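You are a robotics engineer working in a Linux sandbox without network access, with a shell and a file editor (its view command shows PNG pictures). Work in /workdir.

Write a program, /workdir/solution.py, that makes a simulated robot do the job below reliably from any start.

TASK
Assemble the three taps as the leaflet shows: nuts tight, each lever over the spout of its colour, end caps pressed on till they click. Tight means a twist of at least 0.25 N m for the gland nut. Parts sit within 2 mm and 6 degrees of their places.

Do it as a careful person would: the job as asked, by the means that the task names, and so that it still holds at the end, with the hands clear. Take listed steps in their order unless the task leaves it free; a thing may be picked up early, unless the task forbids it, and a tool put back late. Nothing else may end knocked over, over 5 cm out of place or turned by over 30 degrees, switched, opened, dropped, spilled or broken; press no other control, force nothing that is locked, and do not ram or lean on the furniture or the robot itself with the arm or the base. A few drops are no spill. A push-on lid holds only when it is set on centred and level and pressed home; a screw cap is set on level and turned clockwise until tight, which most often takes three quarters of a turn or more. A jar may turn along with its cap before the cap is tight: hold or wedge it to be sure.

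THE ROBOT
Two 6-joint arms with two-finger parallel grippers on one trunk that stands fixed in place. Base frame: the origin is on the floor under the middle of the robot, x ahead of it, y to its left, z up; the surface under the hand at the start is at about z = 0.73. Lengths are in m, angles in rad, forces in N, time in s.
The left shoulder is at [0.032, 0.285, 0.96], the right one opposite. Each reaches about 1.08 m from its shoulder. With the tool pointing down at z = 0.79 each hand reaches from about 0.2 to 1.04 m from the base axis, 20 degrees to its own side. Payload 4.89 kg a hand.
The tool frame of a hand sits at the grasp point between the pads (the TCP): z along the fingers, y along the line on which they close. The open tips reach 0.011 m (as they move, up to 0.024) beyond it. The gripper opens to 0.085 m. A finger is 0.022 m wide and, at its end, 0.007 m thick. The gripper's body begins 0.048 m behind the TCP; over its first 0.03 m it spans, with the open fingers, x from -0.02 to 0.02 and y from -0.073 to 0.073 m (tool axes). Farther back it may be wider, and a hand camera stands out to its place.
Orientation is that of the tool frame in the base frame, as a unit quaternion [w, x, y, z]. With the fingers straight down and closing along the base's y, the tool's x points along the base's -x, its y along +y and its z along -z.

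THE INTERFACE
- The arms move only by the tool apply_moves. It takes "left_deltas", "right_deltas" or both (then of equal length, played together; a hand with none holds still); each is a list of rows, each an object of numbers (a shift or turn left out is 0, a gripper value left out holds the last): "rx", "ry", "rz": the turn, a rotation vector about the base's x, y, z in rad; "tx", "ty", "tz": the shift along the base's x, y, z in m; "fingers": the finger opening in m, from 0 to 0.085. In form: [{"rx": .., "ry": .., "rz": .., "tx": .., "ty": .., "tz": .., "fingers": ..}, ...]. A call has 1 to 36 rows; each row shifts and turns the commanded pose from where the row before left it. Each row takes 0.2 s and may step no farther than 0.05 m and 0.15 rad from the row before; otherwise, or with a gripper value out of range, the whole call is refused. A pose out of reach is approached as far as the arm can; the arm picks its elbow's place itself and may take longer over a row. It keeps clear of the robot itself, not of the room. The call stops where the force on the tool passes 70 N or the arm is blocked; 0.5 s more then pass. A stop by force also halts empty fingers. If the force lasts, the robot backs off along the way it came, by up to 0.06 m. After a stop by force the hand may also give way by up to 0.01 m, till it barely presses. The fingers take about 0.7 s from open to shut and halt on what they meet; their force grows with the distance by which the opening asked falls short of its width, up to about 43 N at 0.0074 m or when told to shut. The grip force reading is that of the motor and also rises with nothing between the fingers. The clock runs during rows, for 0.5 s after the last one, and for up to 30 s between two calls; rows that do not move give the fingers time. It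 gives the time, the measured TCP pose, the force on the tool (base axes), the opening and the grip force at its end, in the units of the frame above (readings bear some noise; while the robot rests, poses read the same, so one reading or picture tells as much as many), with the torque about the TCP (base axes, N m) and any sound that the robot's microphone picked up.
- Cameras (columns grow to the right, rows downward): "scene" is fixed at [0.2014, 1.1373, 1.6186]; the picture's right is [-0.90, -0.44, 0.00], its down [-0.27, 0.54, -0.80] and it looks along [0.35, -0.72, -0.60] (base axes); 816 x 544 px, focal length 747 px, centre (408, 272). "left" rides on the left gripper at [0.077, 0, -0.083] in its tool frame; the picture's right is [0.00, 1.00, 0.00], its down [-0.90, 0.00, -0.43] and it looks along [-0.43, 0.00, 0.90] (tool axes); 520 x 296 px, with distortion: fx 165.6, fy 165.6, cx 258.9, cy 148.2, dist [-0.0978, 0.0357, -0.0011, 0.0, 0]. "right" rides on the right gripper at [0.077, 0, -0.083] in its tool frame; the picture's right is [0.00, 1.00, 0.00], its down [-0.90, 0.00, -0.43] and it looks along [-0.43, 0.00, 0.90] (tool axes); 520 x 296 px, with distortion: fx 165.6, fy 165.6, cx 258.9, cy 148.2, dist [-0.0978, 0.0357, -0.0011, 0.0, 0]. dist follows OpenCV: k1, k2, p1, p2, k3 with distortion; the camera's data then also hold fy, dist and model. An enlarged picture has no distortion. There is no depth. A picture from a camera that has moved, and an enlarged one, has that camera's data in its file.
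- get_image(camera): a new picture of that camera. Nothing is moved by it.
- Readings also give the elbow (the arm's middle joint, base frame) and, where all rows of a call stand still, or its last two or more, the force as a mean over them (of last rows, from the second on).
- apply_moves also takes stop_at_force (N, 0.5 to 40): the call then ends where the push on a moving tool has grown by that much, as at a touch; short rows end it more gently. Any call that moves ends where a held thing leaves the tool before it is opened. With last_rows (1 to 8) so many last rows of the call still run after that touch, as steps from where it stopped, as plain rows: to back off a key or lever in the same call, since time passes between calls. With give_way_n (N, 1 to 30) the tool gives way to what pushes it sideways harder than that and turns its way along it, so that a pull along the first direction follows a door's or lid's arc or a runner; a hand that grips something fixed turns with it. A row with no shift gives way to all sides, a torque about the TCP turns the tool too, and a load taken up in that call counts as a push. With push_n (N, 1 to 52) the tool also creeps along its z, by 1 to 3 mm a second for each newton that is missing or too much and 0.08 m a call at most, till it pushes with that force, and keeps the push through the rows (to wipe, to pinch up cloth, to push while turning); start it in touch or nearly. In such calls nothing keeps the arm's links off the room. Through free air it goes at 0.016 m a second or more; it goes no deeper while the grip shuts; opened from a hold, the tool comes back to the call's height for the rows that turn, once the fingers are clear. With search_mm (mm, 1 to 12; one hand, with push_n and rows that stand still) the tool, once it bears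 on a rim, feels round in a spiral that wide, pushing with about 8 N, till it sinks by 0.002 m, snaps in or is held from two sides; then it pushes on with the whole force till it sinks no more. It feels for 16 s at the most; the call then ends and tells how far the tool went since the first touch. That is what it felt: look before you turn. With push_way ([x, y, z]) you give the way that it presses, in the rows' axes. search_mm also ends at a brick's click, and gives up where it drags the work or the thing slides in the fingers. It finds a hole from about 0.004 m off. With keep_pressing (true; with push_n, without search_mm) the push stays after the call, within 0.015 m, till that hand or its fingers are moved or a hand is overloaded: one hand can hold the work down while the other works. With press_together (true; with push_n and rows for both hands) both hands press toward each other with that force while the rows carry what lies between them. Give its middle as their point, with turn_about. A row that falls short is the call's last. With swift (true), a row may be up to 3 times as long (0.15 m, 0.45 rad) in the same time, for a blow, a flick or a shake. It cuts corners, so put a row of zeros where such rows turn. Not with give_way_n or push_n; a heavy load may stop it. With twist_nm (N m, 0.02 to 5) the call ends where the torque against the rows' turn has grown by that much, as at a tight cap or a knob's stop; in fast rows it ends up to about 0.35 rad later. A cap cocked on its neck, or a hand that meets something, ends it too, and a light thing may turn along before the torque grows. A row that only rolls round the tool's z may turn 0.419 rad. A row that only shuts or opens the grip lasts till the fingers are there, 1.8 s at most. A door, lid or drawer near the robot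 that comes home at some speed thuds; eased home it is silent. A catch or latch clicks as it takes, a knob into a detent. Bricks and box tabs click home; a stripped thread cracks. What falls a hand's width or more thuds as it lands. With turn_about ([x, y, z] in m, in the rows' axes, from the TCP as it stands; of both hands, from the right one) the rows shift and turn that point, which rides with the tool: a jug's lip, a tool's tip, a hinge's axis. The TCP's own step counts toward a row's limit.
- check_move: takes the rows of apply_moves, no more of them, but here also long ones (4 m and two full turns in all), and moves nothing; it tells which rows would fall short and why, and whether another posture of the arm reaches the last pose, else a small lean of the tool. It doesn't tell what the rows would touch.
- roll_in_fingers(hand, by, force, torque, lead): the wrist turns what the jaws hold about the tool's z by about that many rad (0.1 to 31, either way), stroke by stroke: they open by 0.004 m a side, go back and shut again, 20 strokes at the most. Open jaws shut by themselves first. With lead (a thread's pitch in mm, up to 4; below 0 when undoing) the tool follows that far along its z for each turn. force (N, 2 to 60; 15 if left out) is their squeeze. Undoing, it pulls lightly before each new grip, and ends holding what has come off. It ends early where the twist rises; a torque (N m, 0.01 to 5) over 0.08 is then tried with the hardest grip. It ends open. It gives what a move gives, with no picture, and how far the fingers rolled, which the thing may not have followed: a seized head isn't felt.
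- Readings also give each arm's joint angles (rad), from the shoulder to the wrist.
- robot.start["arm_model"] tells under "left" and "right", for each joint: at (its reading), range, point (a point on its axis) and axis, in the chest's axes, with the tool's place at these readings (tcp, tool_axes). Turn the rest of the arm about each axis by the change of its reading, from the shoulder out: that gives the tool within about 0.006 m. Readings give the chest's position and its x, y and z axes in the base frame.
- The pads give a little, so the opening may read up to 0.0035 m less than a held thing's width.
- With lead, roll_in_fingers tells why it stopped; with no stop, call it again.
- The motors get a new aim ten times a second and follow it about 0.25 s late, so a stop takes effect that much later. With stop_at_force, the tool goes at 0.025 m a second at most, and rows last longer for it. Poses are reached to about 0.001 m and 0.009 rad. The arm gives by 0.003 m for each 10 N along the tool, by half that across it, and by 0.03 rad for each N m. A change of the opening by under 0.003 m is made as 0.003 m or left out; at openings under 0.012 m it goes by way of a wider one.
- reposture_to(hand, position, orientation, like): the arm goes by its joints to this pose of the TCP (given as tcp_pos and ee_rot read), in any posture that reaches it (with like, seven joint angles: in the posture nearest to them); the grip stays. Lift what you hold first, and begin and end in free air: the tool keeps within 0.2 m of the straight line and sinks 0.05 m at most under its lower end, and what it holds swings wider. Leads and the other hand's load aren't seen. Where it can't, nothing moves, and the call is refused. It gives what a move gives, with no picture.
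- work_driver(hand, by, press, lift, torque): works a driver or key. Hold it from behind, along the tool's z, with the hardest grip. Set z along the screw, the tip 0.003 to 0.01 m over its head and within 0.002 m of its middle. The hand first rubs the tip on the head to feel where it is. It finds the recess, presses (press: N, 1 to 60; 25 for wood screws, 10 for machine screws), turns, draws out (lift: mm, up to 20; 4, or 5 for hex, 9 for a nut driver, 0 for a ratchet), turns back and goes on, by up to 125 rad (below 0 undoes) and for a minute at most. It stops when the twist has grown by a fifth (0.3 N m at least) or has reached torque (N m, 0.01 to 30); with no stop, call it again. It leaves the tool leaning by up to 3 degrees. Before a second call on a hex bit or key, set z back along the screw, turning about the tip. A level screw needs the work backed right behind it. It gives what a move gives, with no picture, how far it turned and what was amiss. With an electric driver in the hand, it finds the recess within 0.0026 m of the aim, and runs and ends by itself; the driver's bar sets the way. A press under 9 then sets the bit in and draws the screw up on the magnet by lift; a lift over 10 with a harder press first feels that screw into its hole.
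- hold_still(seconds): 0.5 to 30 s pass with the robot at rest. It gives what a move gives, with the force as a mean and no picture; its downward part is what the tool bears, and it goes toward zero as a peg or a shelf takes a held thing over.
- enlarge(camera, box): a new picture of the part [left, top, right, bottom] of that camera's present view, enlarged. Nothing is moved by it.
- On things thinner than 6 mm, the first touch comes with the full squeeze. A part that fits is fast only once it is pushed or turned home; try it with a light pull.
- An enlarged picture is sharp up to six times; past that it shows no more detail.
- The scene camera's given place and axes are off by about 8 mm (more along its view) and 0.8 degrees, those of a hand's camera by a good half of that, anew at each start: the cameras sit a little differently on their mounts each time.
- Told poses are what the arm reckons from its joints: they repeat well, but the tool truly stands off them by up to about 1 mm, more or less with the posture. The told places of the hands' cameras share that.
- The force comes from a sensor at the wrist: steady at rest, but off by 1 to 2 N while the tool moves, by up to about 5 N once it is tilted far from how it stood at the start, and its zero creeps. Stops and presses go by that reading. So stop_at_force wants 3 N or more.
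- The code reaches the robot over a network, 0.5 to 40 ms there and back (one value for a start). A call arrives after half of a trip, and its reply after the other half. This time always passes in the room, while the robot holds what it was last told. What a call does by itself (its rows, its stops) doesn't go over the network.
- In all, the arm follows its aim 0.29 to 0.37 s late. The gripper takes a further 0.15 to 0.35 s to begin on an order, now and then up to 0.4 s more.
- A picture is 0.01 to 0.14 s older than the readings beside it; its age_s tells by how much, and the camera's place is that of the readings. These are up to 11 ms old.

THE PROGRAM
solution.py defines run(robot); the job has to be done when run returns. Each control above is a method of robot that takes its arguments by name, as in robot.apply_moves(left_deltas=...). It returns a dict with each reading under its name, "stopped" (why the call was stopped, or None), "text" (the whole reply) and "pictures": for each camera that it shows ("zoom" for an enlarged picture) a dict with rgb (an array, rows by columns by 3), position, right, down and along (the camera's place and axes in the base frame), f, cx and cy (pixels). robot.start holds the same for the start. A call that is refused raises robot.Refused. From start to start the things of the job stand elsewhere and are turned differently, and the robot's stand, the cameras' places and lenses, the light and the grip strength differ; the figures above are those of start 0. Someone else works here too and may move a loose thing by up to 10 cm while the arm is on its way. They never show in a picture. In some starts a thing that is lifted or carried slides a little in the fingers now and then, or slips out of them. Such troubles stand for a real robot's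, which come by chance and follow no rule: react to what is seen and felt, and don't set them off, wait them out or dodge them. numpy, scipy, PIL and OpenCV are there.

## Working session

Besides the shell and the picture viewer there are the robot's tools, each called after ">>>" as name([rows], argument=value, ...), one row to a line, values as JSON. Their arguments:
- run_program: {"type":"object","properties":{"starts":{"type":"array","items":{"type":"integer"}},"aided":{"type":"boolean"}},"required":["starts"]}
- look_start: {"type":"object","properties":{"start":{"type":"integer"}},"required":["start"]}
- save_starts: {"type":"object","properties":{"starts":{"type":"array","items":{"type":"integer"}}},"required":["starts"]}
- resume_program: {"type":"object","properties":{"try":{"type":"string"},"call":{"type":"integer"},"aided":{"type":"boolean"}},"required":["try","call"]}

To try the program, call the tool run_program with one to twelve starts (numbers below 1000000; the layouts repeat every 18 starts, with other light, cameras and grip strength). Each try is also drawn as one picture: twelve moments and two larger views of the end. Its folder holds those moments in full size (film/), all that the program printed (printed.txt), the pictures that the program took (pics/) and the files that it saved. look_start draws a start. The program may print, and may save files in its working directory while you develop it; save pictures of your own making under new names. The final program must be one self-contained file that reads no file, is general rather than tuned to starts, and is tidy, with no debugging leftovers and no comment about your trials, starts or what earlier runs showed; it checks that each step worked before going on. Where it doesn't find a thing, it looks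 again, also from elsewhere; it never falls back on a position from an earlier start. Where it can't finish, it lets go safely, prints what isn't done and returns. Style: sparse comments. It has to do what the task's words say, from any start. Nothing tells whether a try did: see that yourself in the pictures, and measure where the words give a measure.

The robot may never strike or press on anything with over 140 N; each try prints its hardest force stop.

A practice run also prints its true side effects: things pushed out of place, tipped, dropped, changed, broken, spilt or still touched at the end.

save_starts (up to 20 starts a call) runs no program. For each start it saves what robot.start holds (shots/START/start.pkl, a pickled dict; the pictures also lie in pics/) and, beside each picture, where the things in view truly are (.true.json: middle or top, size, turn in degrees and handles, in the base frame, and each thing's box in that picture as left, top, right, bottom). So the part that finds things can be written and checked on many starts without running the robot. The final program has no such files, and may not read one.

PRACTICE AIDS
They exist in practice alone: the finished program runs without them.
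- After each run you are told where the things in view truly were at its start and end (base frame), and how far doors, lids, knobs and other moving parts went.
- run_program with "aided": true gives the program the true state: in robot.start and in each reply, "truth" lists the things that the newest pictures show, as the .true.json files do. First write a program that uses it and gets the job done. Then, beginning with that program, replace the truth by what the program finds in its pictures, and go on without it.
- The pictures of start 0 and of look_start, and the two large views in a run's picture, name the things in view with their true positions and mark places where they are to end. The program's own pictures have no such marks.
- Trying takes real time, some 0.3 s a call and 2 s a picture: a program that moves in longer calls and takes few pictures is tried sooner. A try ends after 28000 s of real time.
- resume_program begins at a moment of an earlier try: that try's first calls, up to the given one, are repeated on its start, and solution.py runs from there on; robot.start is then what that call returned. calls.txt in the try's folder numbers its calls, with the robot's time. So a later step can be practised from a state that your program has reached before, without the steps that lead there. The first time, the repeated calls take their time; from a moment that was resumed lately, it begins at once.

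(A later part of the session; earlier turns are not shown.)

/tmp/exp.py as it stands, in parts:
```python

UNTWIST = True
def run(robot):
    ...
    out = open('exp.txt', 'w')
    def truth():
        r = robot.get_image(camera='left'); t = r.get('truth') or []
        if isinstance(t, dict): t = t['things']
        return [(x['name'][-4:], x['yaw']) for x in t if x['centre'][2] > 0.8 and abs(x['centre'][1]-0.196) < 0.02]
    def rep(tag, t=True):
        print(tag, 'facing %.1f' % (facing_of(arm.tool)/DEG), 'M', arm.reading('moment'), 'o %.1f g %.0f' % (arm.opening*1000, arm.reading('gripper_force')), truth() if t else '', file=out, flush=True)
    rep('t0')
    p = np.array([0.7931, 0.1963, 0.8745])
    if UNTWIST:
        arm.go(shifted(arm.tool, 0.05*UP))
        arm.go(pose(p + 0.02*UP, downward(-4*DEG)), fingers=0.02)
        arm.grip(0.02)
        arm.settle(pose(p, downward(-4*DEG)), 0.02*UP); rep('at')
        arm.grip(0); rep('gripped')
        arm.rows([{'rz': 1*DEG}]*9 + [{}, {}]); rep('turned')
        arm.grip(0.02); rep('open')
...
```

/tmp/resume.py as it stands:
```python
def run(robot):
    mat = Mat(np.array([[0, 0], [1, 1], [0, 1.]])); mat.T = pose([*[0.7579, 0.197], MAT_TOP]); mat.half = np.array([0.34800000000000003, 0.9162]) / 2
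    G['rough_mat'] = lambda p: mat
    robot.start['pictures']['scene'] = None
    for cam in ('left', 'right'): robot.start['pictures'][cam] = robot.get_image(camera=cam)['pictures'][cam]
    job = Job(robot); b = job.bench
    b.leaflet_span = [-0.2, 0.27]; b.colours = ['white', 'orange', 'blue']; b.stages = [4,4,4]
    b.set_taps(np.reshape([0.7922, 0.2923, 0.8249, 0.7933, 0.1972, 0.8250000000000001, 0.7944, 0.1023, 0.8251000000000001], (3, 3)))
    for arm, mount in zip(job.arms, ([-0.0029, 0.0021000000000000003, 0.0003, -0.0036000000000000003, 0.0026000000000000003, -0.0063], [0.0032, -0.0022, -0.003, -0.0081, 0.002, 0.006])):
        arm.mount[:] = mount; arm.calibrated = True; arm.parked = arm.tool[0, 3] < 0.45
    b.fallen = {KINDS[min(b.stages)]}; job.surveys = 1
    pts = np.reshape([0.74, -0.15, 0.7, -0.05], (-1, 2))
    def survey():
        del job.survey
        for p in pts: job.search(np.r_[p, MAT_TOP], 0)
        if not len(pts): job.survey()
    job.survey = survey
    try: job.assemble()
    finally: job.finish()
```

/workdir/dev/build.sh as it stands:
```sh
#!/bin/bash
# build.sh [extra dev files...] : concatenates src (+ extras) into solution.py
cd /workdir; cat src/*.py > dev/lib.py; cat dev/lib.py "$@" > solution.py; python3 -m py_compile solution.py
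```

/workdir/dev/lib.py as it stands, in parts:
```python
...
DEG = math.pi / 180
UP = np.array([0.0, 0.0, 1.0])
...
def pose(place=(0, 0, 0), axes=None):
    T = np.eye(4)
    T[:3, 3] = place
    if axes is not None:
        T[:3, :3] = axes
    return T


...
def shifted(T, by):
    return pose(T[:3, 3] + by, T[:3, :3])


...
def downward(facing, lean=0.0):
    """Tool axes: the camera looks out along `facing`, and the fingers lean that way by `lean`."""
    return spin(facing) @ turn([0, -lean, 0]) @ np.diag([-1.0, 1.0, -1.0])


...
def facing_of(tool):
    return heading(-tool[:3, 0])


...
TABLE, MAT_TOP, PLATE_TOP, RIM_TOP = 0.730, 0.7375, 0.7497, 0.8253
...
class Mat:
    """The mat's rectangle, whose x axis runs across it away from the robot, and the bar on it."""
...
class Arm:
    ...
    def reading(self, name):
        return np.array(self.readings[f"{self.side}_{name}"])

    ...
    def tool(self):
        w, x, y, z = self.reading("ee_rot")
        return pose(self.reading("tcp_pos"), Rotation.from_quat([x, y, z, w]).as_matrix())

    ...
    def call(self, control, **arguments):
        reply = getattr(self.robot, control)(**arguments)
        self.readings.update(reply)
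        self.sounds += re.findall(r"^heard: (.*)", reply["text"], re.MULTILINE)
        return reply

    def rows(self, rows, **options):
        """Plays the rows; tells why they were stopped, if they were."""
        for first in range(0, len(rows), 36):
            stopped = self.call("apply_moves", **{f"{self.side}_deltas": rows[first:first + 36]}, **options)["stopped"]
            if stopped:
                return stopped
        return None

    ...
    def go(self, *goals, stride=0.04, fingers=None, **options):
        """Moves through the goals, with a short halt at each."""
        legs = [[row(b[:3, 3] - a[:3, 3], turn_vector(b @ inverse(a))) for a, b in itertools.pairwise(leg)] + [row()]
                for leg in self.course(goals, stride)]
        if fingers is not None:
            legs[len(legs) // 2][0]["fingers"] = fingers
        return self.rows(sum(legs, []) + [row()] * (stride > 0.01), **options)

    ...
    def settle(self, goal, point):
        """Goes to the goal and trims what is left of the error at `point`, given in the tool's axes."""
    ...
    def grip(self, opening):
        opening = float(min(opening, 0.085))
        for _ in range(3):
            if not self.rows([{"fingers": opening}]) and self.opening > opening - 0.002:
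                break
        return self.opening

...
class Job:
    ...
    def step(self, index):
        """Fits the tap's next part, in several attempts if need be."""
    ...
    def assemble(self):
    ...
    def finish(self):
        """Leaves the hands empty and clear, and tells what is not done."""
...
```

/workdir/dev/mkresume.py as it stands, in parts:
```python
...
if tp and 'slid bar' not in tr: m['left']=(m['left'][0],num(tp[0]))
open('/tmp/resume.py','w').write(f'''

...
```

```bash
cd /workdir && sed -i 's/^UNTWIST = True/UNTWIST = False/; s/0.7931, 0.1963/0.7922, 0.2912/; s/-0.196) < 0.02/-0.291) < 0.02/' /tmp/exp.py; dev/build.sh /tmp/exp.py
```

```text
(no output)
```

>>> resume_program(try="033_start284", call=273, aided=true)

```text
start 284: the program ran to its end; ended at 632 s after 45 calls; force stops 0; side effects: none; picture: runs/039_start284/film.png
truly, at the start (base frame, m): tap bar middle [0.779, 0.196, 0.782], turned -89.0 degrees; tap cartridge middle [0.699, 0.388, 0.774], turned 170.0 degrees; sealing ring middle [0.872, 0.348, 0.742], turned 7.0 degrees; chrome collar middle [0.901, 0.208, 0.743], turned 11.0 degrees; white lever middle [0.758, -0.099, 0.745], turned -89.0 degrees; tap cartridge middle [0.893, 0.418, 0.774], turned 86.0 degrees; sealing ring middle [0.82, 0.48, 0.742], turned -151.0 degrees; chrome collar middle [0.94, -0.147, 0.743], turned 82.0 degrees; orange lever middle [0.718, -0.215, 0.745], turned 157.0 degrees; tap cartridge middle [0.928, 0.514, 0.774], turned 149.0 degrees; sealing ring middle [0.73, 0.472, 0.742], turned -37.0 degrees; chrome collar middle [0.801, -0.199, 0.743], turned -122.0 degrees; blue lever middle [0.757, -0.02, 0.745], turned -89.0 degrees; gland nut middle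 [0.682, 0.195, 0.748], turned 3.0 degrees; end cap middle [0.672, -0.004, 0.743], turned -103.0 degrees; gland nut middle [0.618, 0.66, 0.747], turned 99.0 degrees
truly, at the end (base frame, m): tap bar middle [0.779, 0.196, 0.782], turned -89.0 degrees; tap cartridge middle [0.793, 0.291, 0.836], turned 86.0 degrees; sealing ring middle [0.795, 0.101, 0.83], turned -24.0 degrees; chrome collar middle [0.901, 0.208, 0.743], turned 11.0 degrees; white lever middle [0.758, -0.099, 0.745], turned -89.0 degrees; tap cartridge middle [0.793, 0.196, 0.836], turned 89.0 degrees; sealing ring middle [0.793, 0.196, 0.83], turned 164.0 degrees; chrome collar middle [0.94, -0.147, 0.743], turned 82.0 degrees; orange lever middle [0.718, -0.215, 0.745], turned 157.0 degrees; tap cartridge middle [0.794, 0.101, 0.836], turned 92.0 degrees; chrome collar middle [0.801, -0.199, 0.743], turned -122.0 degrees; blue lever middle [0.757, -0.02, 0.745], turned -89.0 degrees; gland nut middle [0.682, 0.195, 0.748], turned 3.0 degrees; end cap middle [0.672, -0.004, 0.743], turned -103.0 degrees; gland nut middle [0.618, 0.66, 0.747], turned 99.0 degrees; end cap middle [0.652, -0.101, 0.743], turned -89.0 degrees
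```

```bash
cd /workdir && cat runs/039_start284/exp.txt
```

```text
t0 facing 30.7 M [-0.04 -0.03  0.  ] o 62.0 g 0 [('idge', 86.0)]
round nut facing 0.2 M [-0.02 -0.1   0.  ] o 62.0 g 0 [('idge', 86.0)]
nut facing 0.2 M [-0.2  -0.08 -0.03] o 41.6 g 22 [('idge', 86.0)]
cw 1 facing -0.6 M [ 0.22 -0.05  0.3 ] o 41.6 g 22 
cw 2 facing -1.6 M [ 0.12 -0.05  0.4 ] o 41.6 g 22 [('idge', 86.0)]
cw 3 facing -2.6 M [ 0.19 -0.18  0.3 ] o 42.0 g 22 
cw 4 facing -3.7 M [ 0.25 -0.15  0.26] o 42.0 g 22 [('idge', 86.0)]
cw 5 facing -4.7 M [-0.22  0.02  0.4 ] o 42.0 g 22 
cw 6 facing -5.6 M [ 0.22 -0.1   0.31] o 42.0 g 22 [('idge', 86.0)]
cw 7 facing -6.7 M [ 0.24 -0.18  0.3 ] o 42.0 g 22 
cw 8 facing -7.6 M [-0.21 -0.03  0.43] o 42.0 g 22 [('idge', 86.0)]
cw 9 facing -8.6 M [-0.24  0.05  0.36] o 42.0 g 22 
cw 10 facing -9.5 M [ 0.28 -0.11  0.31] o 42.3 g 22 [('idge', 86.0)]
cw 11 facing -10.4 M [-0.25  0.08  0.36] o 42.3 g 22 
cw 12 facing -11.5 M [-0.15  0.04  0.38] o 42.3 g 22 [('idge', 86.0)]
cw 13 facing -14.6 M [-0.04 -0.02  0.37] o 42.8 g 22 
cw 14 facing -17.6 M [-0.12  0.    0.33] o 42.8 g 22 [('idge', 86.0)]
cw 15 facing -20.6 M [-0.01 -0.08  0.29] o 42.8 g 22 
cw 16 facing -23.8 M [ 0.03 -0.05  0.27] o 42.8 g 23 [('idge', 86.0)]
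cw 17 facing -26.7 M [ 0.22 -0.02  0.16] o 42.8 g 22 
cw 18 facing -29.7 M [-0.14  0.01  0.12] o 42.3 g 21 [('idge', 86.0)]
cw 19 facing -33.0 M [-0.08 -0.08  0.07] o 42.0 g 22 
cw 20 facing -36.0 M [-0.27 -0.09  0.23] o 41.6 g 22 [('idge', 86.0)]
cw 21 facing -38.4 M [-0.11 -0.21  0.34] o 41.6 g 22 
cw 22 facing -41.5 M [ 0.09 -0.13  0.33] o 42.0 g 22 [('idge', 86.0)]
cw 23 facing -44.4 M [ 0.08 -0.19  0.35] o 42.3 g 22 
cw 24 facing -47.6 M [ 0.09 -0.14  0.32] o 42.8 g 22 [('idge', 86.0)]
end facing -48.2 M [ 0.05 -0.09 -0.01] o 60.0 g 0 [('idge', 86.0)]
```

```bash
cd /workdir && python3 dev/mkresume.py 033_start284 '[3,2,2]' 0.68 0.195 && python3 - <<'EOF'
s=open('/tmp/resume.py').read()
s=s.replace("    try: job.assemble()\n    finally: job.finish()\n", '''    job.survey()
    job.step(1)
    np.set_printoptions(precision=2)
    arm = job.worker
    out = open('exp.txt', 'w')
    def truth():
        r = robot.get_image(camera='left'); t = r.get('truth') or []
        if isinstance(t, dict): t = t['things']
        return [(x['name'][-4:], x['yaw']) for x in t if x['centre'][2] > 0.8 and abs(x['centre'][1]-0.196) < 0.02]
    def rep(tag, t=True):
        print(tag, 'facing %.1f' % (facing_of(arm.tool)/DEG), 'M', arm.reading('moment'), 'o %.1f g %.0f' % (arm.opening*1000, arm.reading('gripper_force')), truth() if t else '', file=out, flush=True)
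    p = np.array([*b.taps[1][:2, 3], 0.8745])
    def test(sign=-1, n=12):
        arm.go(pose(p + 0.02*UP, downward(0)), fingers=0.06); arm.grip(0.06)
        arm.settle(pose([*p[:2], 0.844], downward(0)), 0.02*UP); rep('round nut')
        arm.grip(0); rep('nut')
        for k in range(n):
            arm.rows([{'rz': sign*1.5*DEG}, {}, {}]); rep('turn %d' % (k+1), k % 2)
            if abs(arm.reading('moment')[2]) > 0.55: break
        arm.grip(0.06); rep('end')
        arm.go(shifted(arm.tool, 0.05*UP))
    def untwist():
        arm.go(pose(p + 0.02*UP, downward(-4*DEG)), fingers=0.02)
        arm.grip(0.02)
        arm.settle(pose(p, downward(-4*DEG)), 0.02*UP); rep('at')
        arm.grip(0); rep('gripped')
        arm.rows([{'rz': 1*DEG}]*8 + [{}, {}]); rep('turned')
        arm.grip(0.02); rep('open')
        arm.go(shifted(arm.tool, 0.02*UP))
    rep('t0'); test(); untwist(); test(); untwist(); test(1)
''')
open('/tmp/resume.py','w').write(s)
EOF
dev/build.sh dev/trace.py /tmp/resume.py
```

```text
(no output)
```

>>> resume_program(try="033_start284", call=273, aided=true)

```text
start 284: the program ran to its end; ended at 873 s after 154 calls; force stops 0; side effects: none; picture: runs/040_start284/film.png
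truly, at the start (base frame, m): tap bar middle [0.779, 0.196, 0.782], turned -89.0 degrees; tap cartridge middle [0.699, 0.388, 0.774], turned 170.0 degrees; sealing ring middle [0.872, 0.348, 0.742], turned 7.0 degrees; chrome collar middle [0.901, 0.208, 0.743], turned 11.0 degrees; white lever middle [0.758, -0.099, 0.745], turned -89.0 degrees; tap cartridge middle [0.893, 0.418, 0.774], turned 86.0 degrees; sealing ring middle [0.82, 0.48, 0.742], turned -151.0 degrees; chrome collar middle [0.94, -0.147, 0.743], turned 82.0 degrees; orange lever middle [0.718, -0.215, 0.745], turned 157.0 degrees; tap cartridge middle [0.928, 0.514, 0.774], turned 149.0 degrees; sealing ring middle [0.73, 0.472, 0.742], turned -37.0 degrees; chrome collar middle [0.801, -0.199, 0.743], turned -122.0 degrees; blue lever middle [0.757, -0.02, 0.745], turned -89.0 degrees; gland nut middle [0.682, 0.195, 0.748], turned 3.0 degrees; end cap middle [0.672, -0.004, 0.743], turned -103.0 degrees; gland nut middle [0.618, 0.66, 0.747], turned 99.0 degrees
truly, at the end (base frame, m): tap bar middle [0.779, 0.196, 0.782], turned -89.0 degrees; tap cartridge middle [0.793, 0.292, 0.836], turned 86.0 degrees; sealing ring middle [0.795, 0.101, 0.83], turned -24.0 degrees; chrome collar middle [0.901, 0.208, 0.743], turned 11.0 degrees; white lever middle [0.758, -0.099, 0.745], turned -89.0 degrees; tap cartridge middle [0.794, 0.197, 0.836], turned 90.0 degrees; sealing ring middle [0.793, 0.197, 0.83], turned 154.0 degrees; chrome collar middle [0.94, -0.147, 0.743], turned 82.0 degrees; orange lever middle [0.718, -0.215, 0.745], turned 157.0 degrees; tap cartridge middle [0.794, 0.101, 0.836], turned 92.0 degrees; chrome collar middle [0.801, -0.199, 0.743], turned -122.0 degrees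; blue lever middle [0.757, -0.019, 0.745], turned -89.0 degrees; gland nut middle [0.794, 0.197, 0.828], turned -63.0 degrees; end cap middle [0.672, -0.004, 0.743], turned -103.0 degrees; gland nut middle [0.618, 0.66, 0.747], turned 99.0 degrees; end cap middle [0.652, -0.101, 0.743], turned -89.0 degrees
```

```bash
cd /workdir && grep -E "TROUBLE|roll|seated" runs/040_start284/trace.txt | cut -c1-250; cat runs/040_start284/exp.txt
```

```text
   718     {'by': 25, 'force': 25, 'torque': 0.4, 'lead': 2} tcp [793.7 196.  842.7] F [ 0.2 -0.1  0.2] o 64.0 g 0 ['fingers rolled: 17.977', 'strokes: 7']
   746     {'by': 25, 'force': 25, 'torque': 0.4, 'lead': 2} tcp [793.9 195.8 842.6] F [-0.3  0.2  0.4] o 64.0 g 0 ['fingers rolled: 1.85', 'strokes: 3', 'stopped: the twist at the wrist rose to the torque asked for']
   760     {'by': 25, 'force': 25, 'torque': 0.4, 'lead': 2} tcp [793.7 195.8 842.8] F [ 0.2 -0.5 -0.4] o 63.6 g 0 ['fingers rolled: 0.349', 'strokes: 2', 'stopped: the twist at the wrist rose to the torque asked for']
   763   seated 1 off [-0.  -0.1 -0.8] rot [-0.3  1.1  0. ] s0.97 through 0.19
t0 facing -89.7 M [ 0.    0.03 -0.04] o 63.6 g 0 [('idge', 87.0), ('ring', 159.0), (' nut', -57.0)]
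round nut facing 0.2 M [ 0.06 -0.05 -0.01] o 60.4 g 0 [('idge', 87.0), ('ring', 159.0), (' nut', -57.0)]
nut facing 0.2 M [ 0.07 -0.06 -0.01] o 42.0 g 22 [('idge', 87.0), ('ring', 159.0), (' nut', -57.0)]
turn 1 facing -0.8 M [-0.11  0.11  0.27] o 42.0 g 22 
turn 2 facing -2.4 M [ 0.01 -0.13  0.18] o 42.0 g 22 [('idge', 87.0), ('ring', 157.0), (' nut', -59.0)]
turn 3 facing -3.8 M [ 0.14 -0.08  0.21] o 42.0 g 22 
turn 4 facing -5.4 M [-0.3   0.04  0.32] o 42.3 g 22 [('idge', 86.0), ('ring', 156.0), (' nut', -61.0)]
turn 5 facing -6.8 M [-0.33 -0.01  0.3 ] o 42.3 g 21 
turn 6 facing -8.3 M [-0.16 -0.01  0.27] o 42.3 g 22 [('idge', 86.0), ('ring', 154.0), (' nut', -62.0)]
turn 7 facing -9.9 M [-0.24  0.06  0.32] o 42.3 g 21 
turn 8 facing -11.4 M [ 0.03 -0.14  0.21] o 42.8 g 22 [('idge', 86.0), ('ring', 154.0), (' nut', -64.0)]
turn 9 facing -12.9 M [ 0.01 -0.1   0.27] o 42.8 g 22 
turn 10 facing -14.5 M [ 0.19 -0.05  0.2 ] o 42.8 g 22 [('idge', 86.0), ('ring', 153.0), (' nut', -64.0)]
turn 11 facing -15.9 M [-0.03 -0.08  0.28] o 42.8 g 22 
turn 12 facing -17.5 M [ 0.08 -0.09  0.27] o 42.8 g 22 [('idge', 86.0), ('ring', 152.0), (' nut', -65.0)]
end facing -17.9 M [-0.03 -0.05 -0.01] o 60.4 g 0 [('idge', 86.0), ('ring', 152.0), (' nut', -65.0)]
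at facing -3.9 M [-0.01 -0.08 -0.01] o 20.4 g 0 [('idge', 86.0), ('ring', 152.0), (' nut', -65.0)]
gripped facing -3.9 M [-0.04 -0.16  0.02] o 8.0 g 21 [('idge', 86.0), ('ring', 152.0), (' nut', -65.0)]
turned facing 3.4 M [-0.07  0.07 -0.13] o 8.8 g 22 [('idge', 87.0), ('ring', 152.0), (' nut', -65.0)]
open facing 3.4 M [-0.05 -0.02 -0.03] o 19.6 g 0 [('idge', 87.0), ('ring', 152.0), (' nut', -65.0)]
round nut facing -0.0 M [0.05 0.04 0.  ] o 59.6 g 0 [('idge', 87.0), ('ring', 152.0), (' nut', -65.0)]
nut facing -0.1 M [0.12 0.12 0.  ] o 42.3 g 21 [('idge', 87.0), ('ring', 152.0), (' nut', -65.0)]
turn 1 facing -1.3 M [-0.02  0.03  0.06] o 42.0 g 21 
turn 2 facing -2.7 M [ 0.08 -0.02  0.03] o 42.0 g 21 [('idge', 87.0), ('ring', 152.0), (' nut', -65.0)]
turn 3 facing -4.1 M [ 0.   -0.03  0.19] o 41.6 g 20 
turn 4 facing -5.5 M [ 0.   -0.02  0.24] o 41.6 g 20 [('idge', 87.0), ('ring', 152.0), (' nut', -66.0)]
turn 5 facing -6.9 M [-0.42  0.01  0.25] o 41.6 g 20 
turn 6 facing -8.3 M [ 0.3  -0.07  0.18] o 41.6 g 21 [('idge', 86.0), ('ring', 150.0), (' nut', -67.0)]
turn 7 facing -9.6 M [ 0.28 -0.24  0.23] o 41.6 g 21 
turn 8 facing -11.2 M [ 0.08 -0.05  0.35] o 42.0 g 21 [('idge', 86.0), ('ring', 149.0), (' nut', -69.0)]
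turn 9 facing -12.7 M [-0.14  0.02  0.34] o 42.0 g 22 
turn 10 facing -14.2 M [-0.16  0.08  0.44] o 42.0 g 22 [('idge', 86.0), ('ring', 148.0), (' nut', -70.0)]
turn 11 facing -15.6 M [ 0.11 -0.13  0.3 ] o 42.3 g 22 
turn 12 facing -17.0 M [ 0.02 -0.05  0.32] o 42.3 g 21 [('idge', 86.0), ('ring', 147.0), (' nut', -71.0)]
end facing -18.1 M [-0.01 -0.01 -0.03] o 59.6 g 0 [('idge', 86.0), ('ring', 147.0), (' nut', -71.0)]
at facing -4.0 M [ 0.04 -0.04 -0.02] o 19.6 g 0 [('idge', 86.0), ('ring', 147.0), (' nut', -71.0)]
gripped facing -3.9 M [-0.07 -0.05  0.02] o 8.0 g 22 [('idge', 86.0), ('ring', 147.0), (' nut', -71.0)]
turned facing 3.8 M [-0.1  -0.05 -0.13] o 8.8 g 21 [('idge', 87.0), ('ring', 147.0), (' nut', -71.0)]
open facing 4.4 M [-0.02 -0.07  0.  ] o 19.6 g 0 [('idge', 87.0), ('ring', 147.0), (' nut', -71.0)]
round nut facing -0.1 M [ 0.03 -0.08 -0.02] o 59.6 g 0 [('idge', 87.0), ('ring', 147.0), (' nut', -71.0)]
nut facing -0.2 M [-0.23 -0.1   0.01] o 42.8 g 22 [('idge', 87.0), ('ring', 147.0), (' nut', -71.0)]
turn 1 facing 1.0 M [ 0.11 -0.05 -0.15] o 42.8 g 22 
turn 2 facing 2.2 M [-0.24  0.05 -0.1 ] o 42.8 g 21 [('idge', 88.0), ('ring', 148.0), (' nut', -70.0)]
turn 3 facing 4.1 M [ 0.02 -0.02 -0.19] o 42.8 g 22 
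turn 4 facing 5.3 M [-0.25 -0.11 -0.11] o 42.8 g 22 [('idge', 88.0), ('ring', 150.0), (' nut', -68.0)]
turn 5 facing 6.9 M [-0.04 -0.1  -0.17] o 42.8 g 22 
turn 6 facing 8.4 M [ 0.05  0.03 -0.12] o 42.8 g 22 [('idge', 89.0), ('ring', 151.0), (' nut', -67.0)]
turn 7 facing 9.9 M [ 0.14  0.   -0.2 ] o 42.8 g 22 
turn 8 facing 11.4 M [-0.09 -0.07 -0.11] o 42.8 g 22 [('idge', 89.0), ('ring', 152.0), (' nut', -66.0)]
turn 9 facing 13.0 M [ 0.06 -0.01 -0.14] o 42.8 g 22 
turn 10 facing 14.6 M [ 0.06 -0.07 -0.19] o 42.8 g 22 [('idge', 90.0), ('ring', 153.0), (' nut', -64.0)]
turn 11 facing 16.0 M [ 0.02 -0.08 -0.14] o 42.8 g 22 
turn 12 facing 17.4 M [ 0.13  0.04 -0.09] o 42.8 g 22 [('idge', 90.0), ('ring', 154.0), (' nut', -63.0)]
end facing 17.5 M [-0.03 -0.03  0.  ] o 60.0 g 0 [('idge', 90.0), ('ring', 154.0), (' nut', -63.0)]
```

```bash
cd /workdir && grep -n roll runs/040_start284/calls.txt; cat > /tmp/exp.py <<'EOF'

def run(robot):
    np.set_printoptions(precision=2, suppress=True, linewidth=200)
    mat = Mat(np.array([[0, 0], [1, 1], [0, 1.]])); mat.T = pose([0.75, 0.2, MAT_TOP]); mat.half = np.array([0.25, 0.5])
    robot.start['pictures']['left'] = robot.get_image(camera='left')['pictures']['left']
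    arm = Arm(robot, dict(robot.start), 'left', mat)
    out = open('exp.txt', 'w')
    def truth():
        r = robot.get_image(camera='left'); t = r.get('truth') or []
        if isinstance(t, dict): t = t['things']
        return [(x['name'][-4:], x['yaw']) for x in t if x['centre'][2] > 0.8 and abs(x['centre'][1]-0.196) < 0.02]
    def rep(tag, t=True):
        print(tag, 'facing %.1f' % (facing_of(arm.tool)/DEG), 'M', arm.reading('moment'), 'F', arm.reading('wrist_force'), 'o %.1f g %.0f' % (arm.opening*1000, arm.reading('gripper_force')), truth() if t else '', arm.sounds, file=out, flush=True)
    rep('t0')
    p = arm.tool[:3, 3]
    arm.go(pose(p, downward(-50*DEG))); arm.grip(0); rep('gripped')
    for k in range(10):
        arm.rows([{'rz': 5*DEG}] * 2 + [{}]); rep('undo %d' % k)
    for k in range(30):
        arm.rows([{'rz': -5*DEG}]); m = arm.reading('moment')[2]
        arm.rows([{}] * 3); rep('cw %d %.2f' % (k, m))
    for k in range(4):
        arm.call('hold_still', seconds=3); rep('hold')
    arm.grip(0.06); rep('end')
    for tq in (0.4, 0.4, 0.5, 0.5, 0.6):
        r = arm.call("roll_in_fingers", hand='left', by=6, force=25, torque=tq, lead=2); rep('roll %.1f %s' % (tq, [l for l in r['text'].split('\n') if l.startswith(('fingers r', 'strokes', 'stopped'))]))
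    arm.go(shifted(arm.tool, 0.07*UP))
EOF
dev/build.sh /tmp/exp.py
```

```text
271:271 532.2 s roll_in_fingers
272:272 582.2 s roll_in_fingers
273:273 595.1 s roll_in_fingers
303:303 718.4 s roll_in_fingers
304:304 745.5 s roll_in_fingers
305:305 760.3 s roll_in_fingers
```

>>> resume_program(try="040_start284", call=305, aided=true)

```text
start 284: the program ran to its end; ended at 1013 s after 136 calls; force stops 0; side effects: none; picture: runs/041_start284/film.png
truly, at the start (base frame, m): tap bar middle [0.779, 0.196, 0.782], turned -89.0 degrees; tap cartridge middle [0.699, 0.388, 0.774], turned 170.0 degrees; sealing ring middle [0.872, 0.348, 0.742], turned 7.0 degrees; chrome collar middle [0.901, 0.208, 0.743], turned 11.0 degrees; white lever middle [0.758, -0.099, 0.745], turned -89.0 degrees; tap cartridge middle [0.893, 0.418, 0.774], turned 86.0 degrees; sealing ring middle [0.82, 0.48, 0.742], turned -151.0 degrees; chrome collar middle [0.94, -0.147, 0.743], turned 82.0 degrees; orange lever middle [0.718, -0.215, 0.745], turned 157.0 degrees; tap cartridge middle [0.928, 0.514, 0.774], turned 149.0 degrees; sealing ring middle [0.73, 0.472, 0.742], turned -37.0 degrees; chrome collar middle [0.801, -0.199, 0.743], turned -122.0 degrees; blue lever middle [0.757, -0.02, 0.745], turned -89.0 degrees; gland nut middle [0.682, 0.195, 0.748], turned 3.0 degrees; end cap middle [0.672, -0.004, 0.743], turned -103.0 degrees; gland nut middle [0.618, 0.66, 0.747], turned 99.0 degrees
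truly, at the end (base frame, m): tap bar middle [0.778, 0.196, 0.782], turned -90.0 degrees; tap cartridge middle [0.793, 0.292, 0.836], turned 86.0 degrees; sealing ring middle [0.794, 0.101, 0.83], turned -24.0 degrees; chrome collar middle [0.901, 0.208, 0.743], turned 11.0 degrees; white lever middle [0.758, -0.099, 0.745], turned -89.0 degrees; tap cartridge middle [0.793, 0.196, 0.836], turned 86.0 degrees; chrome collar middle [0.94, -0.147, 0.743], turned 82.0 degrees; orange lever middle [0.718, -0.215, 0.745], turned 157.0 degrees; tap cartridge middle [0.794, 0.101, 0.836], turned 92.0 degrees; chrome collar middle [0.801, -0.199, 0.743], turned -122.0 degrees; blue lever middle [0.757, -0.02, 0.745], turned -89.0 degrees; gland nut middle [0.793, 0.196, 0.828], turned -76.0 degrees; end cap middle [0.672, -0.004, 0.743], turned -103.0 degrees; gland nut middle [0.618, 0.66, 0.747], turned 99.0 degrees; end cap middle [0.652, -0.101, 0.743], turned -89.0 degrees; gland nut middle [0.793, 0.291, 0.828], turned 2.0 degrees
```

```bash
cd /workdir && cat runs/041_start284/exp.txt | cut -c1-260
```

```text
t0 facing -89.7 M [ 0.07 -0.01 -0.02] F [ 0.2 -0.5 -0.4] o 63.6 g 0 [('idge', 87.0), ('ring', 159.0), (' nut', -57.0)] []
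gripped facing -50.3 M [-0.03 -0.05  0.  ] F [0.8 0.2 0.1] o 42.3 g 22 [('idge', 87.0), ('ring', 159.0), (' nut', -57.0)] []
undo 0 facing -40.2 M [ 0.03  0.01 -0.12] F [0.2 0.6 0.5] o 42.8 g 22 [('idge', 88.0), ('ring', 160.0), (' nut', -56.0)] []
undo 1 facing -30.4 M [ 0.05  0.06 -0.12] F [ 0.4 -0.2  0.4] o 42.3 g 21 [('idge', 88.0), ('ring', 161.0), (' nut', -55.0)] []
undo 2 facing -20.6 M [ 0.05 -0.11 -0.26] F [ 0.3 -0.1  0.4] o 42.0 g 21 [('idge', 89.0), ('ring', 162.0), (' nut', -54.0)] []
undo 3 facing -10.3 M [-0.02 -0.06 -0.13] F [1.2 0.3 0.1] o 42.8 g 22 [('idge', 89.0), ('ring', 164.0), (' nut', -52.0)] []
undo 4 facing -0.3 M [ 0.14 -0.03 -0.12] F [ 0.6 -0.3  0. ] o 42.8 g 22 [('idge', 90.0), ('ring', 165.0), (' nut', -50.0)] []
undo 5 facing 9.6 M [-0.14 -0.04  0.01] F [-0.2  1.7  1.7] o 41.6 g 20 [('idge', 90.0), ('ring', 166.0), (' nut', -50.0)] []
undo 6 facing 19.6 M [ 0.09  0.02 -0.14] F [ 0.8 -0.5  0.7] o 41.6 g 20 [('idge', 91.0), ('ring', 168.0), (' nut', -41.0)] []
undo 7 facing 29.7 M [ 0.08 -0.13 -0.08] F [ 0.5 -0.6  0.4] o 41.6 g 20 [('idge', 92.0), ('ring', 170.0), (' nut', -31.0)] []
undo 8 facing 39.8 M [ 0.01  0.09 -0.08] F [-0.8  0.3  1.4] o 41.6 g 20 [('idge', 93.0), ('ring', 171.0), (' nut', -21.0)] []
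undo 9 facing 49.5 M [-0.07 -0.3  -0.05] F [-1.2  0.4  0.5] o 41.6 g 20 [('idge', 93.0), ('ring', 173.0), (' nut', -11.0)] []
cw 0 0.07 facing 45.0 M [-0.07 -0.11  0.02] F [0.9 0.  0.4] o 41.6 g 20 [('idge', 93.0), ('ring', 172.0), (' nut', -16.0)] []
cw 1 0.09 facing 39.9 M [-0.03 -0.22  0.04] F [-0.6 -0.1  0.6] o 41.6 g 20 [('idge', 92.0), ('ring', 170.0), (' nut', -21.0)] []
cw 2 0.13 facing 34.9 M [0.   0.07 0.04] F [ 1.3 -0.1  1.1] o 41.6 g 20 [('idge', 92.0), ('ring', 169.0), (' nut', -26.0)] []
cw 3 0.12 facing 30.0 M [-0.03 -0.13  0.04] F [0.  0.2 0. ] o 41.6 g 20 [('idge', 91.0), ('ring', 168.0), (' nut', -30.0)] []
cw 4 0.13 facing 25.0 M [ 0.02 -0.1   0.05] F [ 0.7 -0.5  0.8] o 41.6 g 20 [('idge', 90.0), ('ring', 167.0), (' nut', -36.0)] []
cw 5 0.22 facing 19.9 M [-0.07  0.08  0.06] F [-0.3  0.7  1.1] o 41.6 g 20 [('idge', 90.0), ('ring', 165.0), (' nut', -41.0)] []
cw 6 0.23 facing 15.1 M [0.03 0.06 0.1 ] F [-0.2  1.5  0.7] o 41.6 g 20 [('idge', 89.0), ('ring', 163.0), (' nut', -45.0)] []
cw 7 0.31 facing 10.1 M [ 0.34 -0.09 -0.06] F [ 0.7 -1.5  0.3] o 41.6 g 20 [('idge', 88.0), ('ring', 162.0), (' nut', -49.0)] []
cw 8 0.37 facing 5.0 M [-0.24  0.04  0.04] F [ 1.2 -1.   0.3] o 41.6 g 20 [('idge', 87.0), ('ring', 160.0), (' nut', -54.0)] []
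cw 9 0.33 facing 0.1 M [-0.24  0.12  0.17] F [-2.4  0.4  0.4] o 42.3 g 21 [('idge', 87.0), ('ring', 159.0), (' nut', -55.0)] []
cw 10 0.31 facing -4.8 M [-0.3  -0.03  0.16] F [-0.2  0.3  0.1] o 42.8 g 22 [('idge', 87.0), ('ring', 158.0), (' nut', -56.0)] []
cw 11 0.28 facing -9.9 M [-0.24 -0.04  0.11] F [ 0.3 -0.6  0.6] o 42.8 g 22 [('idge', 86.0), ('ring', 157.0), (' nut', -57.0)] []
cw 12 0.23 facing -14.9 M [-0.26 -0.03  0.1 ] F [-0.1  0.1  0.6] o 42.8 g 22 [('idge', 86.0), ('ring', 156.0), (' nut', -58.0)] []
cw 13 0.17 facing -20.0 M [-0.18 -0.03  0.08] F [-0.2  0.1  1.3] o 42.3 g 22 [('idge', 86.0), ('ring', 156.0), (' nut', -58.0)] []
cw 14 0.07 facing -25.1 M [ 0.33 -0.06 -0.1 ] F [ 0.2 -0.9  0.4] o 42.0 g 21 [('idge', 86.0), ('ring', 156.0), (' nut', -58.0)] []
cw 15 0.38 facing -29.7 M [0.02 0.07 0.17] F [ 0.7 -0.1  0.8] o 41.6 g 20 [('idge', 86.0), ('ring', 155.0), (' nut', -59.0)] []
cw 16 0.42 facing -34.6 M [0.01 0.04 0.22] F [-1.   0.4  1.1] o 42.3 g 21 [('idge', 86.0), ('ring', 154.0), (' nut', -60.0)] []
cw 17 0.38 facing -39.8 M [-0.01 -0.01  0.22] F [ 0.  -0.1  0.2] o 42.8 g 22 [('idge', 86.0), ('ring', 153.0), (' nut', -61.0)] []
cw 18 0.26 facing -44.8 M [-0.04  0.08  0.18] F [-0.4  0.   0.6] o 42.8 g 21 [('idge', 86.0), ('ring', 153.0), (' nut', -61.0)] []
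cw 19 0.22 facing -49.8 M [0.01 0.04 0.16] F [-0.4 -0.4  1. ] o 42.8 g 22 [('idge', 86.0), ('ring', 153.0), (' nut', -62.0)] []
cw 20 0.12 facing -54.9 M [ 0.02 -0.07  0.11] F [ 0.3 -0.9  0.5] o 42.3 g 22 [('idge', 86.0), ('ring', 153.0), (' nut', -62.0)] []
cw 21 0.06 facing -60.2 M [ 0.04 -0.09  0.03] F [-0.2  0.7  0.6] o 41.6 g 20 [('idge', 86.0), ('ring', 153.0), (' nut', -62.0)] []
cw 22 0.39 facing -64.7 M [-0.04  0.17  0.21] F [ 0.1 -2.4  1.9] o 42.0 g 20 [('idge', 86.0), ('ring', 152.0), (' nut', -63.0)] []
cw 23 0.43 facing -69.8 M [ 0.05 -0.18  0.26] F [ 1.2 -0.7  0.2] o 42.3 g 22 [('idge', 86.0), ('ring', 151.0), (' nut', -64.0)] []
cw 24 0.37 facing -74.7 M [-0.01  0.09  0.22] F [-1.5  0.1  2.1] o 42.8 g 22 [('idge', 86.0), ('ring', 150.0), (' nut', -64.0)] []
cw 25 0.24 facing -79.9 M [0.04 0.18 0.15] F [-1.1  0.3  0.9] o 42.8 g 22 [('idge', 86.0), ('ring', 150.0), (' nut', -65.0)] []
cw 26 0.17 facing -84.8 M [-0.05 -0.11  0.11] F [1.2 0.7 0.6] o 42.8 g 22 [('idge', 86.0), ('ring', 150.0), (' nut', -65.0)] []
cw 27 0.09 facing -90.2 M [ 0.05 -0.2  -0.02] F [-1.4  0.3  1.1] o 42.3 g 21 [('idge', 86.0), ('ring', 150.0), (' nut', -65.0)] []
cw 28 0.28 facing -94.8 M [-0.04  0.    0.21] F [-2.2 -1.   1.9] o 41.6 g 20 [('idge', 86.0), ('ring', 150.0), (' nut', -65.0)] []
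cw 29 0.39 facing -99.7 M [0.11 0.05 0.22] F [-0.9  1.6  1.7] o 42.0 g 22 [('idge', 86.0), ('ring', 149.0), (' nut', -66.0)] []
hold facing -99.7 M [ 0.02 -0.23  0.16] F [1.6 1.8 0.5] o 42.0 g 21 [('idge', 86.0), ('ring', 149.0), (' nut', -66.0)] []
hold facing -99.7 M [0.17 0.2  0.17] F [ 1.2  1.4 -0.1] o 42.0 g 21 [('idge', 86.0), ('ring', 149.0), (' nut', -66.0)] []
hold facing -99.7 M [ 0.03 -0.16  0.14] F [-0.8  1.5  0.6] o 42.0 g 21 [('idge', 86.0), ('ring', 149.0), (' nut', -66.0)] []
hold facing -99.7 M [ 0.05 -0.31  0.16] F [0.8 1.1 0.1] o 42.0 g 20 [('idge', 86.0), ('ring', 149.0), (' nut', -66.0)] []
end facing -100.3 M [ 0.02 -0.04 -0.03] F [-0.1 -0.1 -0.3] o 60.4 g 0 [('idge', 86.0), ('ring', 149.0), (' nut', -66.0)] []
roll 0.4 ['fingers rolled: 0.506', 'strokes: 2', 'stopped: the twist at the wrist rose to the torque asked for'] facing -74.3 M [-0.01 -0.02 -0.01] F [0.  0.1 0.3] o 63.3 g 0 [('idge', 86.0), ('ring', 149.0), (' nut', -66.0)] []
roll 0.4 ['fingers rolled: 0.349', 'strokes: 2', 'stopped: the twist at the wrist rose to the torque asked for'] facing -101.1 M [ 0.03 -0.08 -0.01] F [-0.4 -0.1 -0.1] o 63.6 g 0 [('idge', 86.0), ('ring', 148.0), (' nut', -67.0)] []
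roll 0.5 ['fingers rolled: 4.206', 'strokes: 4', 'stopped: the twist at the wrist rose to the torque asked for'] facing 18.4 M [-0.08  0.03 -0.02] F [0.4 0.7 0.1] o 63.3 g 0 [('idge', 86.0), ('ring', 145.0), (' nut', -70.0)] []
roll 0.5 ['fingers rolled: 4.643', 'strokes: 7', 'stopped: the twist at the wrist rose to the torque asked for'] facing 104.2 M [ 0.01 -0.07 -0.02] F [-0.3  0.   1. ] o 62.4 g 0 [('idge', 86.0), ('ring', 142.0), (' nut', -74.0)] []
roll 0.6 ['fingers rolled: 6.004', 'strokes: 3'] facing -59.2 M [ 0.01 -0.06 -0.03] F [-0.2  0.   0. ] o 63.3 g 0 [('idge', 86.0), ('ring', 141.0), (' nut', -76.0)] []
```

```bash
cd /workdir && cp -r src /tmp/src_033 && cat src/10_geometry.py | sed -n 1,105p; grep -n "^def grasp_pose" -A22 src/50_bench.py; cat /tmp/sub.py
```

```text
import contextlib
import functools
import itertools
import math
import re
from collections import namedtuple

import cv2
import numpy as np
from scipy.optimize import least_squares
from scipy.spatial import KDTree
from scipy.spatial.transform import Rotation

MM = 0.001
DEG = math.pi / 180
UP = np.array([0.0, 0.0, 1.0])


class Trouble(Exception):
    """A step did not work."""


class Missing(Trouble):
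    """A thing has to be looked for, round the points that follow the message or else everywhere."""


# ---------------------------------------------------------------- poses (4 x 4)

def pose(place=(0, 0, 0), axes=None):
    T = np.eye(4)
    T[:3, 3] = place
    if axes is not None:
        T[:3, :3] = axes
    return T


def turn(vector):
    return cv2.Rodrigues(np.array(vector, float))[0]


def turn_vector(axes):
    return Rotation.from_matrix(axes[:3, :3]).as_rotvec()


def spin(angle):
    return turn([0, 0, angle])


def carry(T, points):
    return np.asarray(points, float) @ T[:3, :3].T + T[:3, 3]


def shifted(T, by):
    return pose(T[:3, 3] + by, T[:3, :3])


def turned(T, axes, about):
    return pose(about + axes @ (T[:3, 3] - about), axes @ T[:3, :3])


def along(angle):
    return np.array([math.cos(angle), math.sin(angle), 0.0])


def heading(vector):
    return math.atan2(vector[1], vector[0])


def wrapped(angle, period=2 * math.pi):
    return (angle + period / 2) % period - period / 2


def between(a, b):
    return math.atan2(np.linalg.norm(np.cross(a, b)), a @ b)


def aligning(a, b):
    """The shortest turn that takes direction a to direction b."""
    axis = np.cross(a, b)
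    return turn(axis * between(a, b) / max(np.linalg.norm(axis), 1e-12))


def apart(a, b):
    return math.hypot(a[0] - b[0], a[1] - b[1])


def downward(facing, lean=0.0):
    """Tool axes: the camera looks out along `facing`, and the fingers lean that way by `lean`."""
    return spin(facing) @ turn([0, -lean, 0]) @ np.diag([-1.0, 1.0, -1.0])


def frame(y, z):
    """Axes with this y, and with z as near to the given one as that allows."""
    x = np.cross(y, z)
    x, y = x / np.linalg.norm(x), y / np.linalg.norm(y)
    return np.array([x, y, np.cross(x, y)]).T


def facing_of(tool):
    return heading(-tool[:3, 0])


def inverse(T):
    return np.linalg.inv(T)

197:def grasp_pose(part, axes, pitch, offset, mat):
198-    """The tool as deep over the part's waist as the floor and the part's shoulder allow."""
199-    kind = part.kind
200-    width, waist = kind.hold(axes.T @ part.T[:3, :3])
201-    half = np.ptp(kind.waist) / 2
202-    cos, sin = abs(math.cos(pitch)), abs(math.sin(pitch))
203-    depth = (half - 1.7 * MM) * cos + 0.008 * sin
204-    if kind is CARTRIDGES:
205-        depth = min(depth, (half - 0.011 * sin) / max(cos, 0.1))
206-    tips = pose(carry(part.T, waist) + axes @ [offset, 0, depth], axes)
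207-    if pitch or part.tilt < 3 * DEG:
208-        ys = np.array([0, 0.007, 0.014]) + width / 2
209-        corners = carry(tips, sheet(np.linspace(-0.011, 0.011, 9), np.r_[ys, -ys], 0))
210-        lack = (mat.floor(corners) + 1.3 * MM - corners[:, 2]).max()
211-        tips = tips @ pose(max(lack, 0) / axes[2, 2] * UP)
212-    return tips @ pose(-tip_reach(width) * UP)
213-
214-
215-def grasps(arm, part, bench, square=False):
216-    """Ways for the arm to take the part, the best first; `square` ones come along the part's axis."""
217-    kind, axis = part.kind, part.T[:3, 2]
218-    if kind is LEVERS:
219-        closings = [side * way for way in part.T[:3, :2 - square].T for side in SIGNS]
def sub(p,*pairs):
    p='/workdir/src/'+p; s=open(p).read()
    for a,b in pairs:
        assert s.count(a)==1,(p,a,s.count(a)); s=s.replace(a,b)
    open(p,'w').write(s)
```

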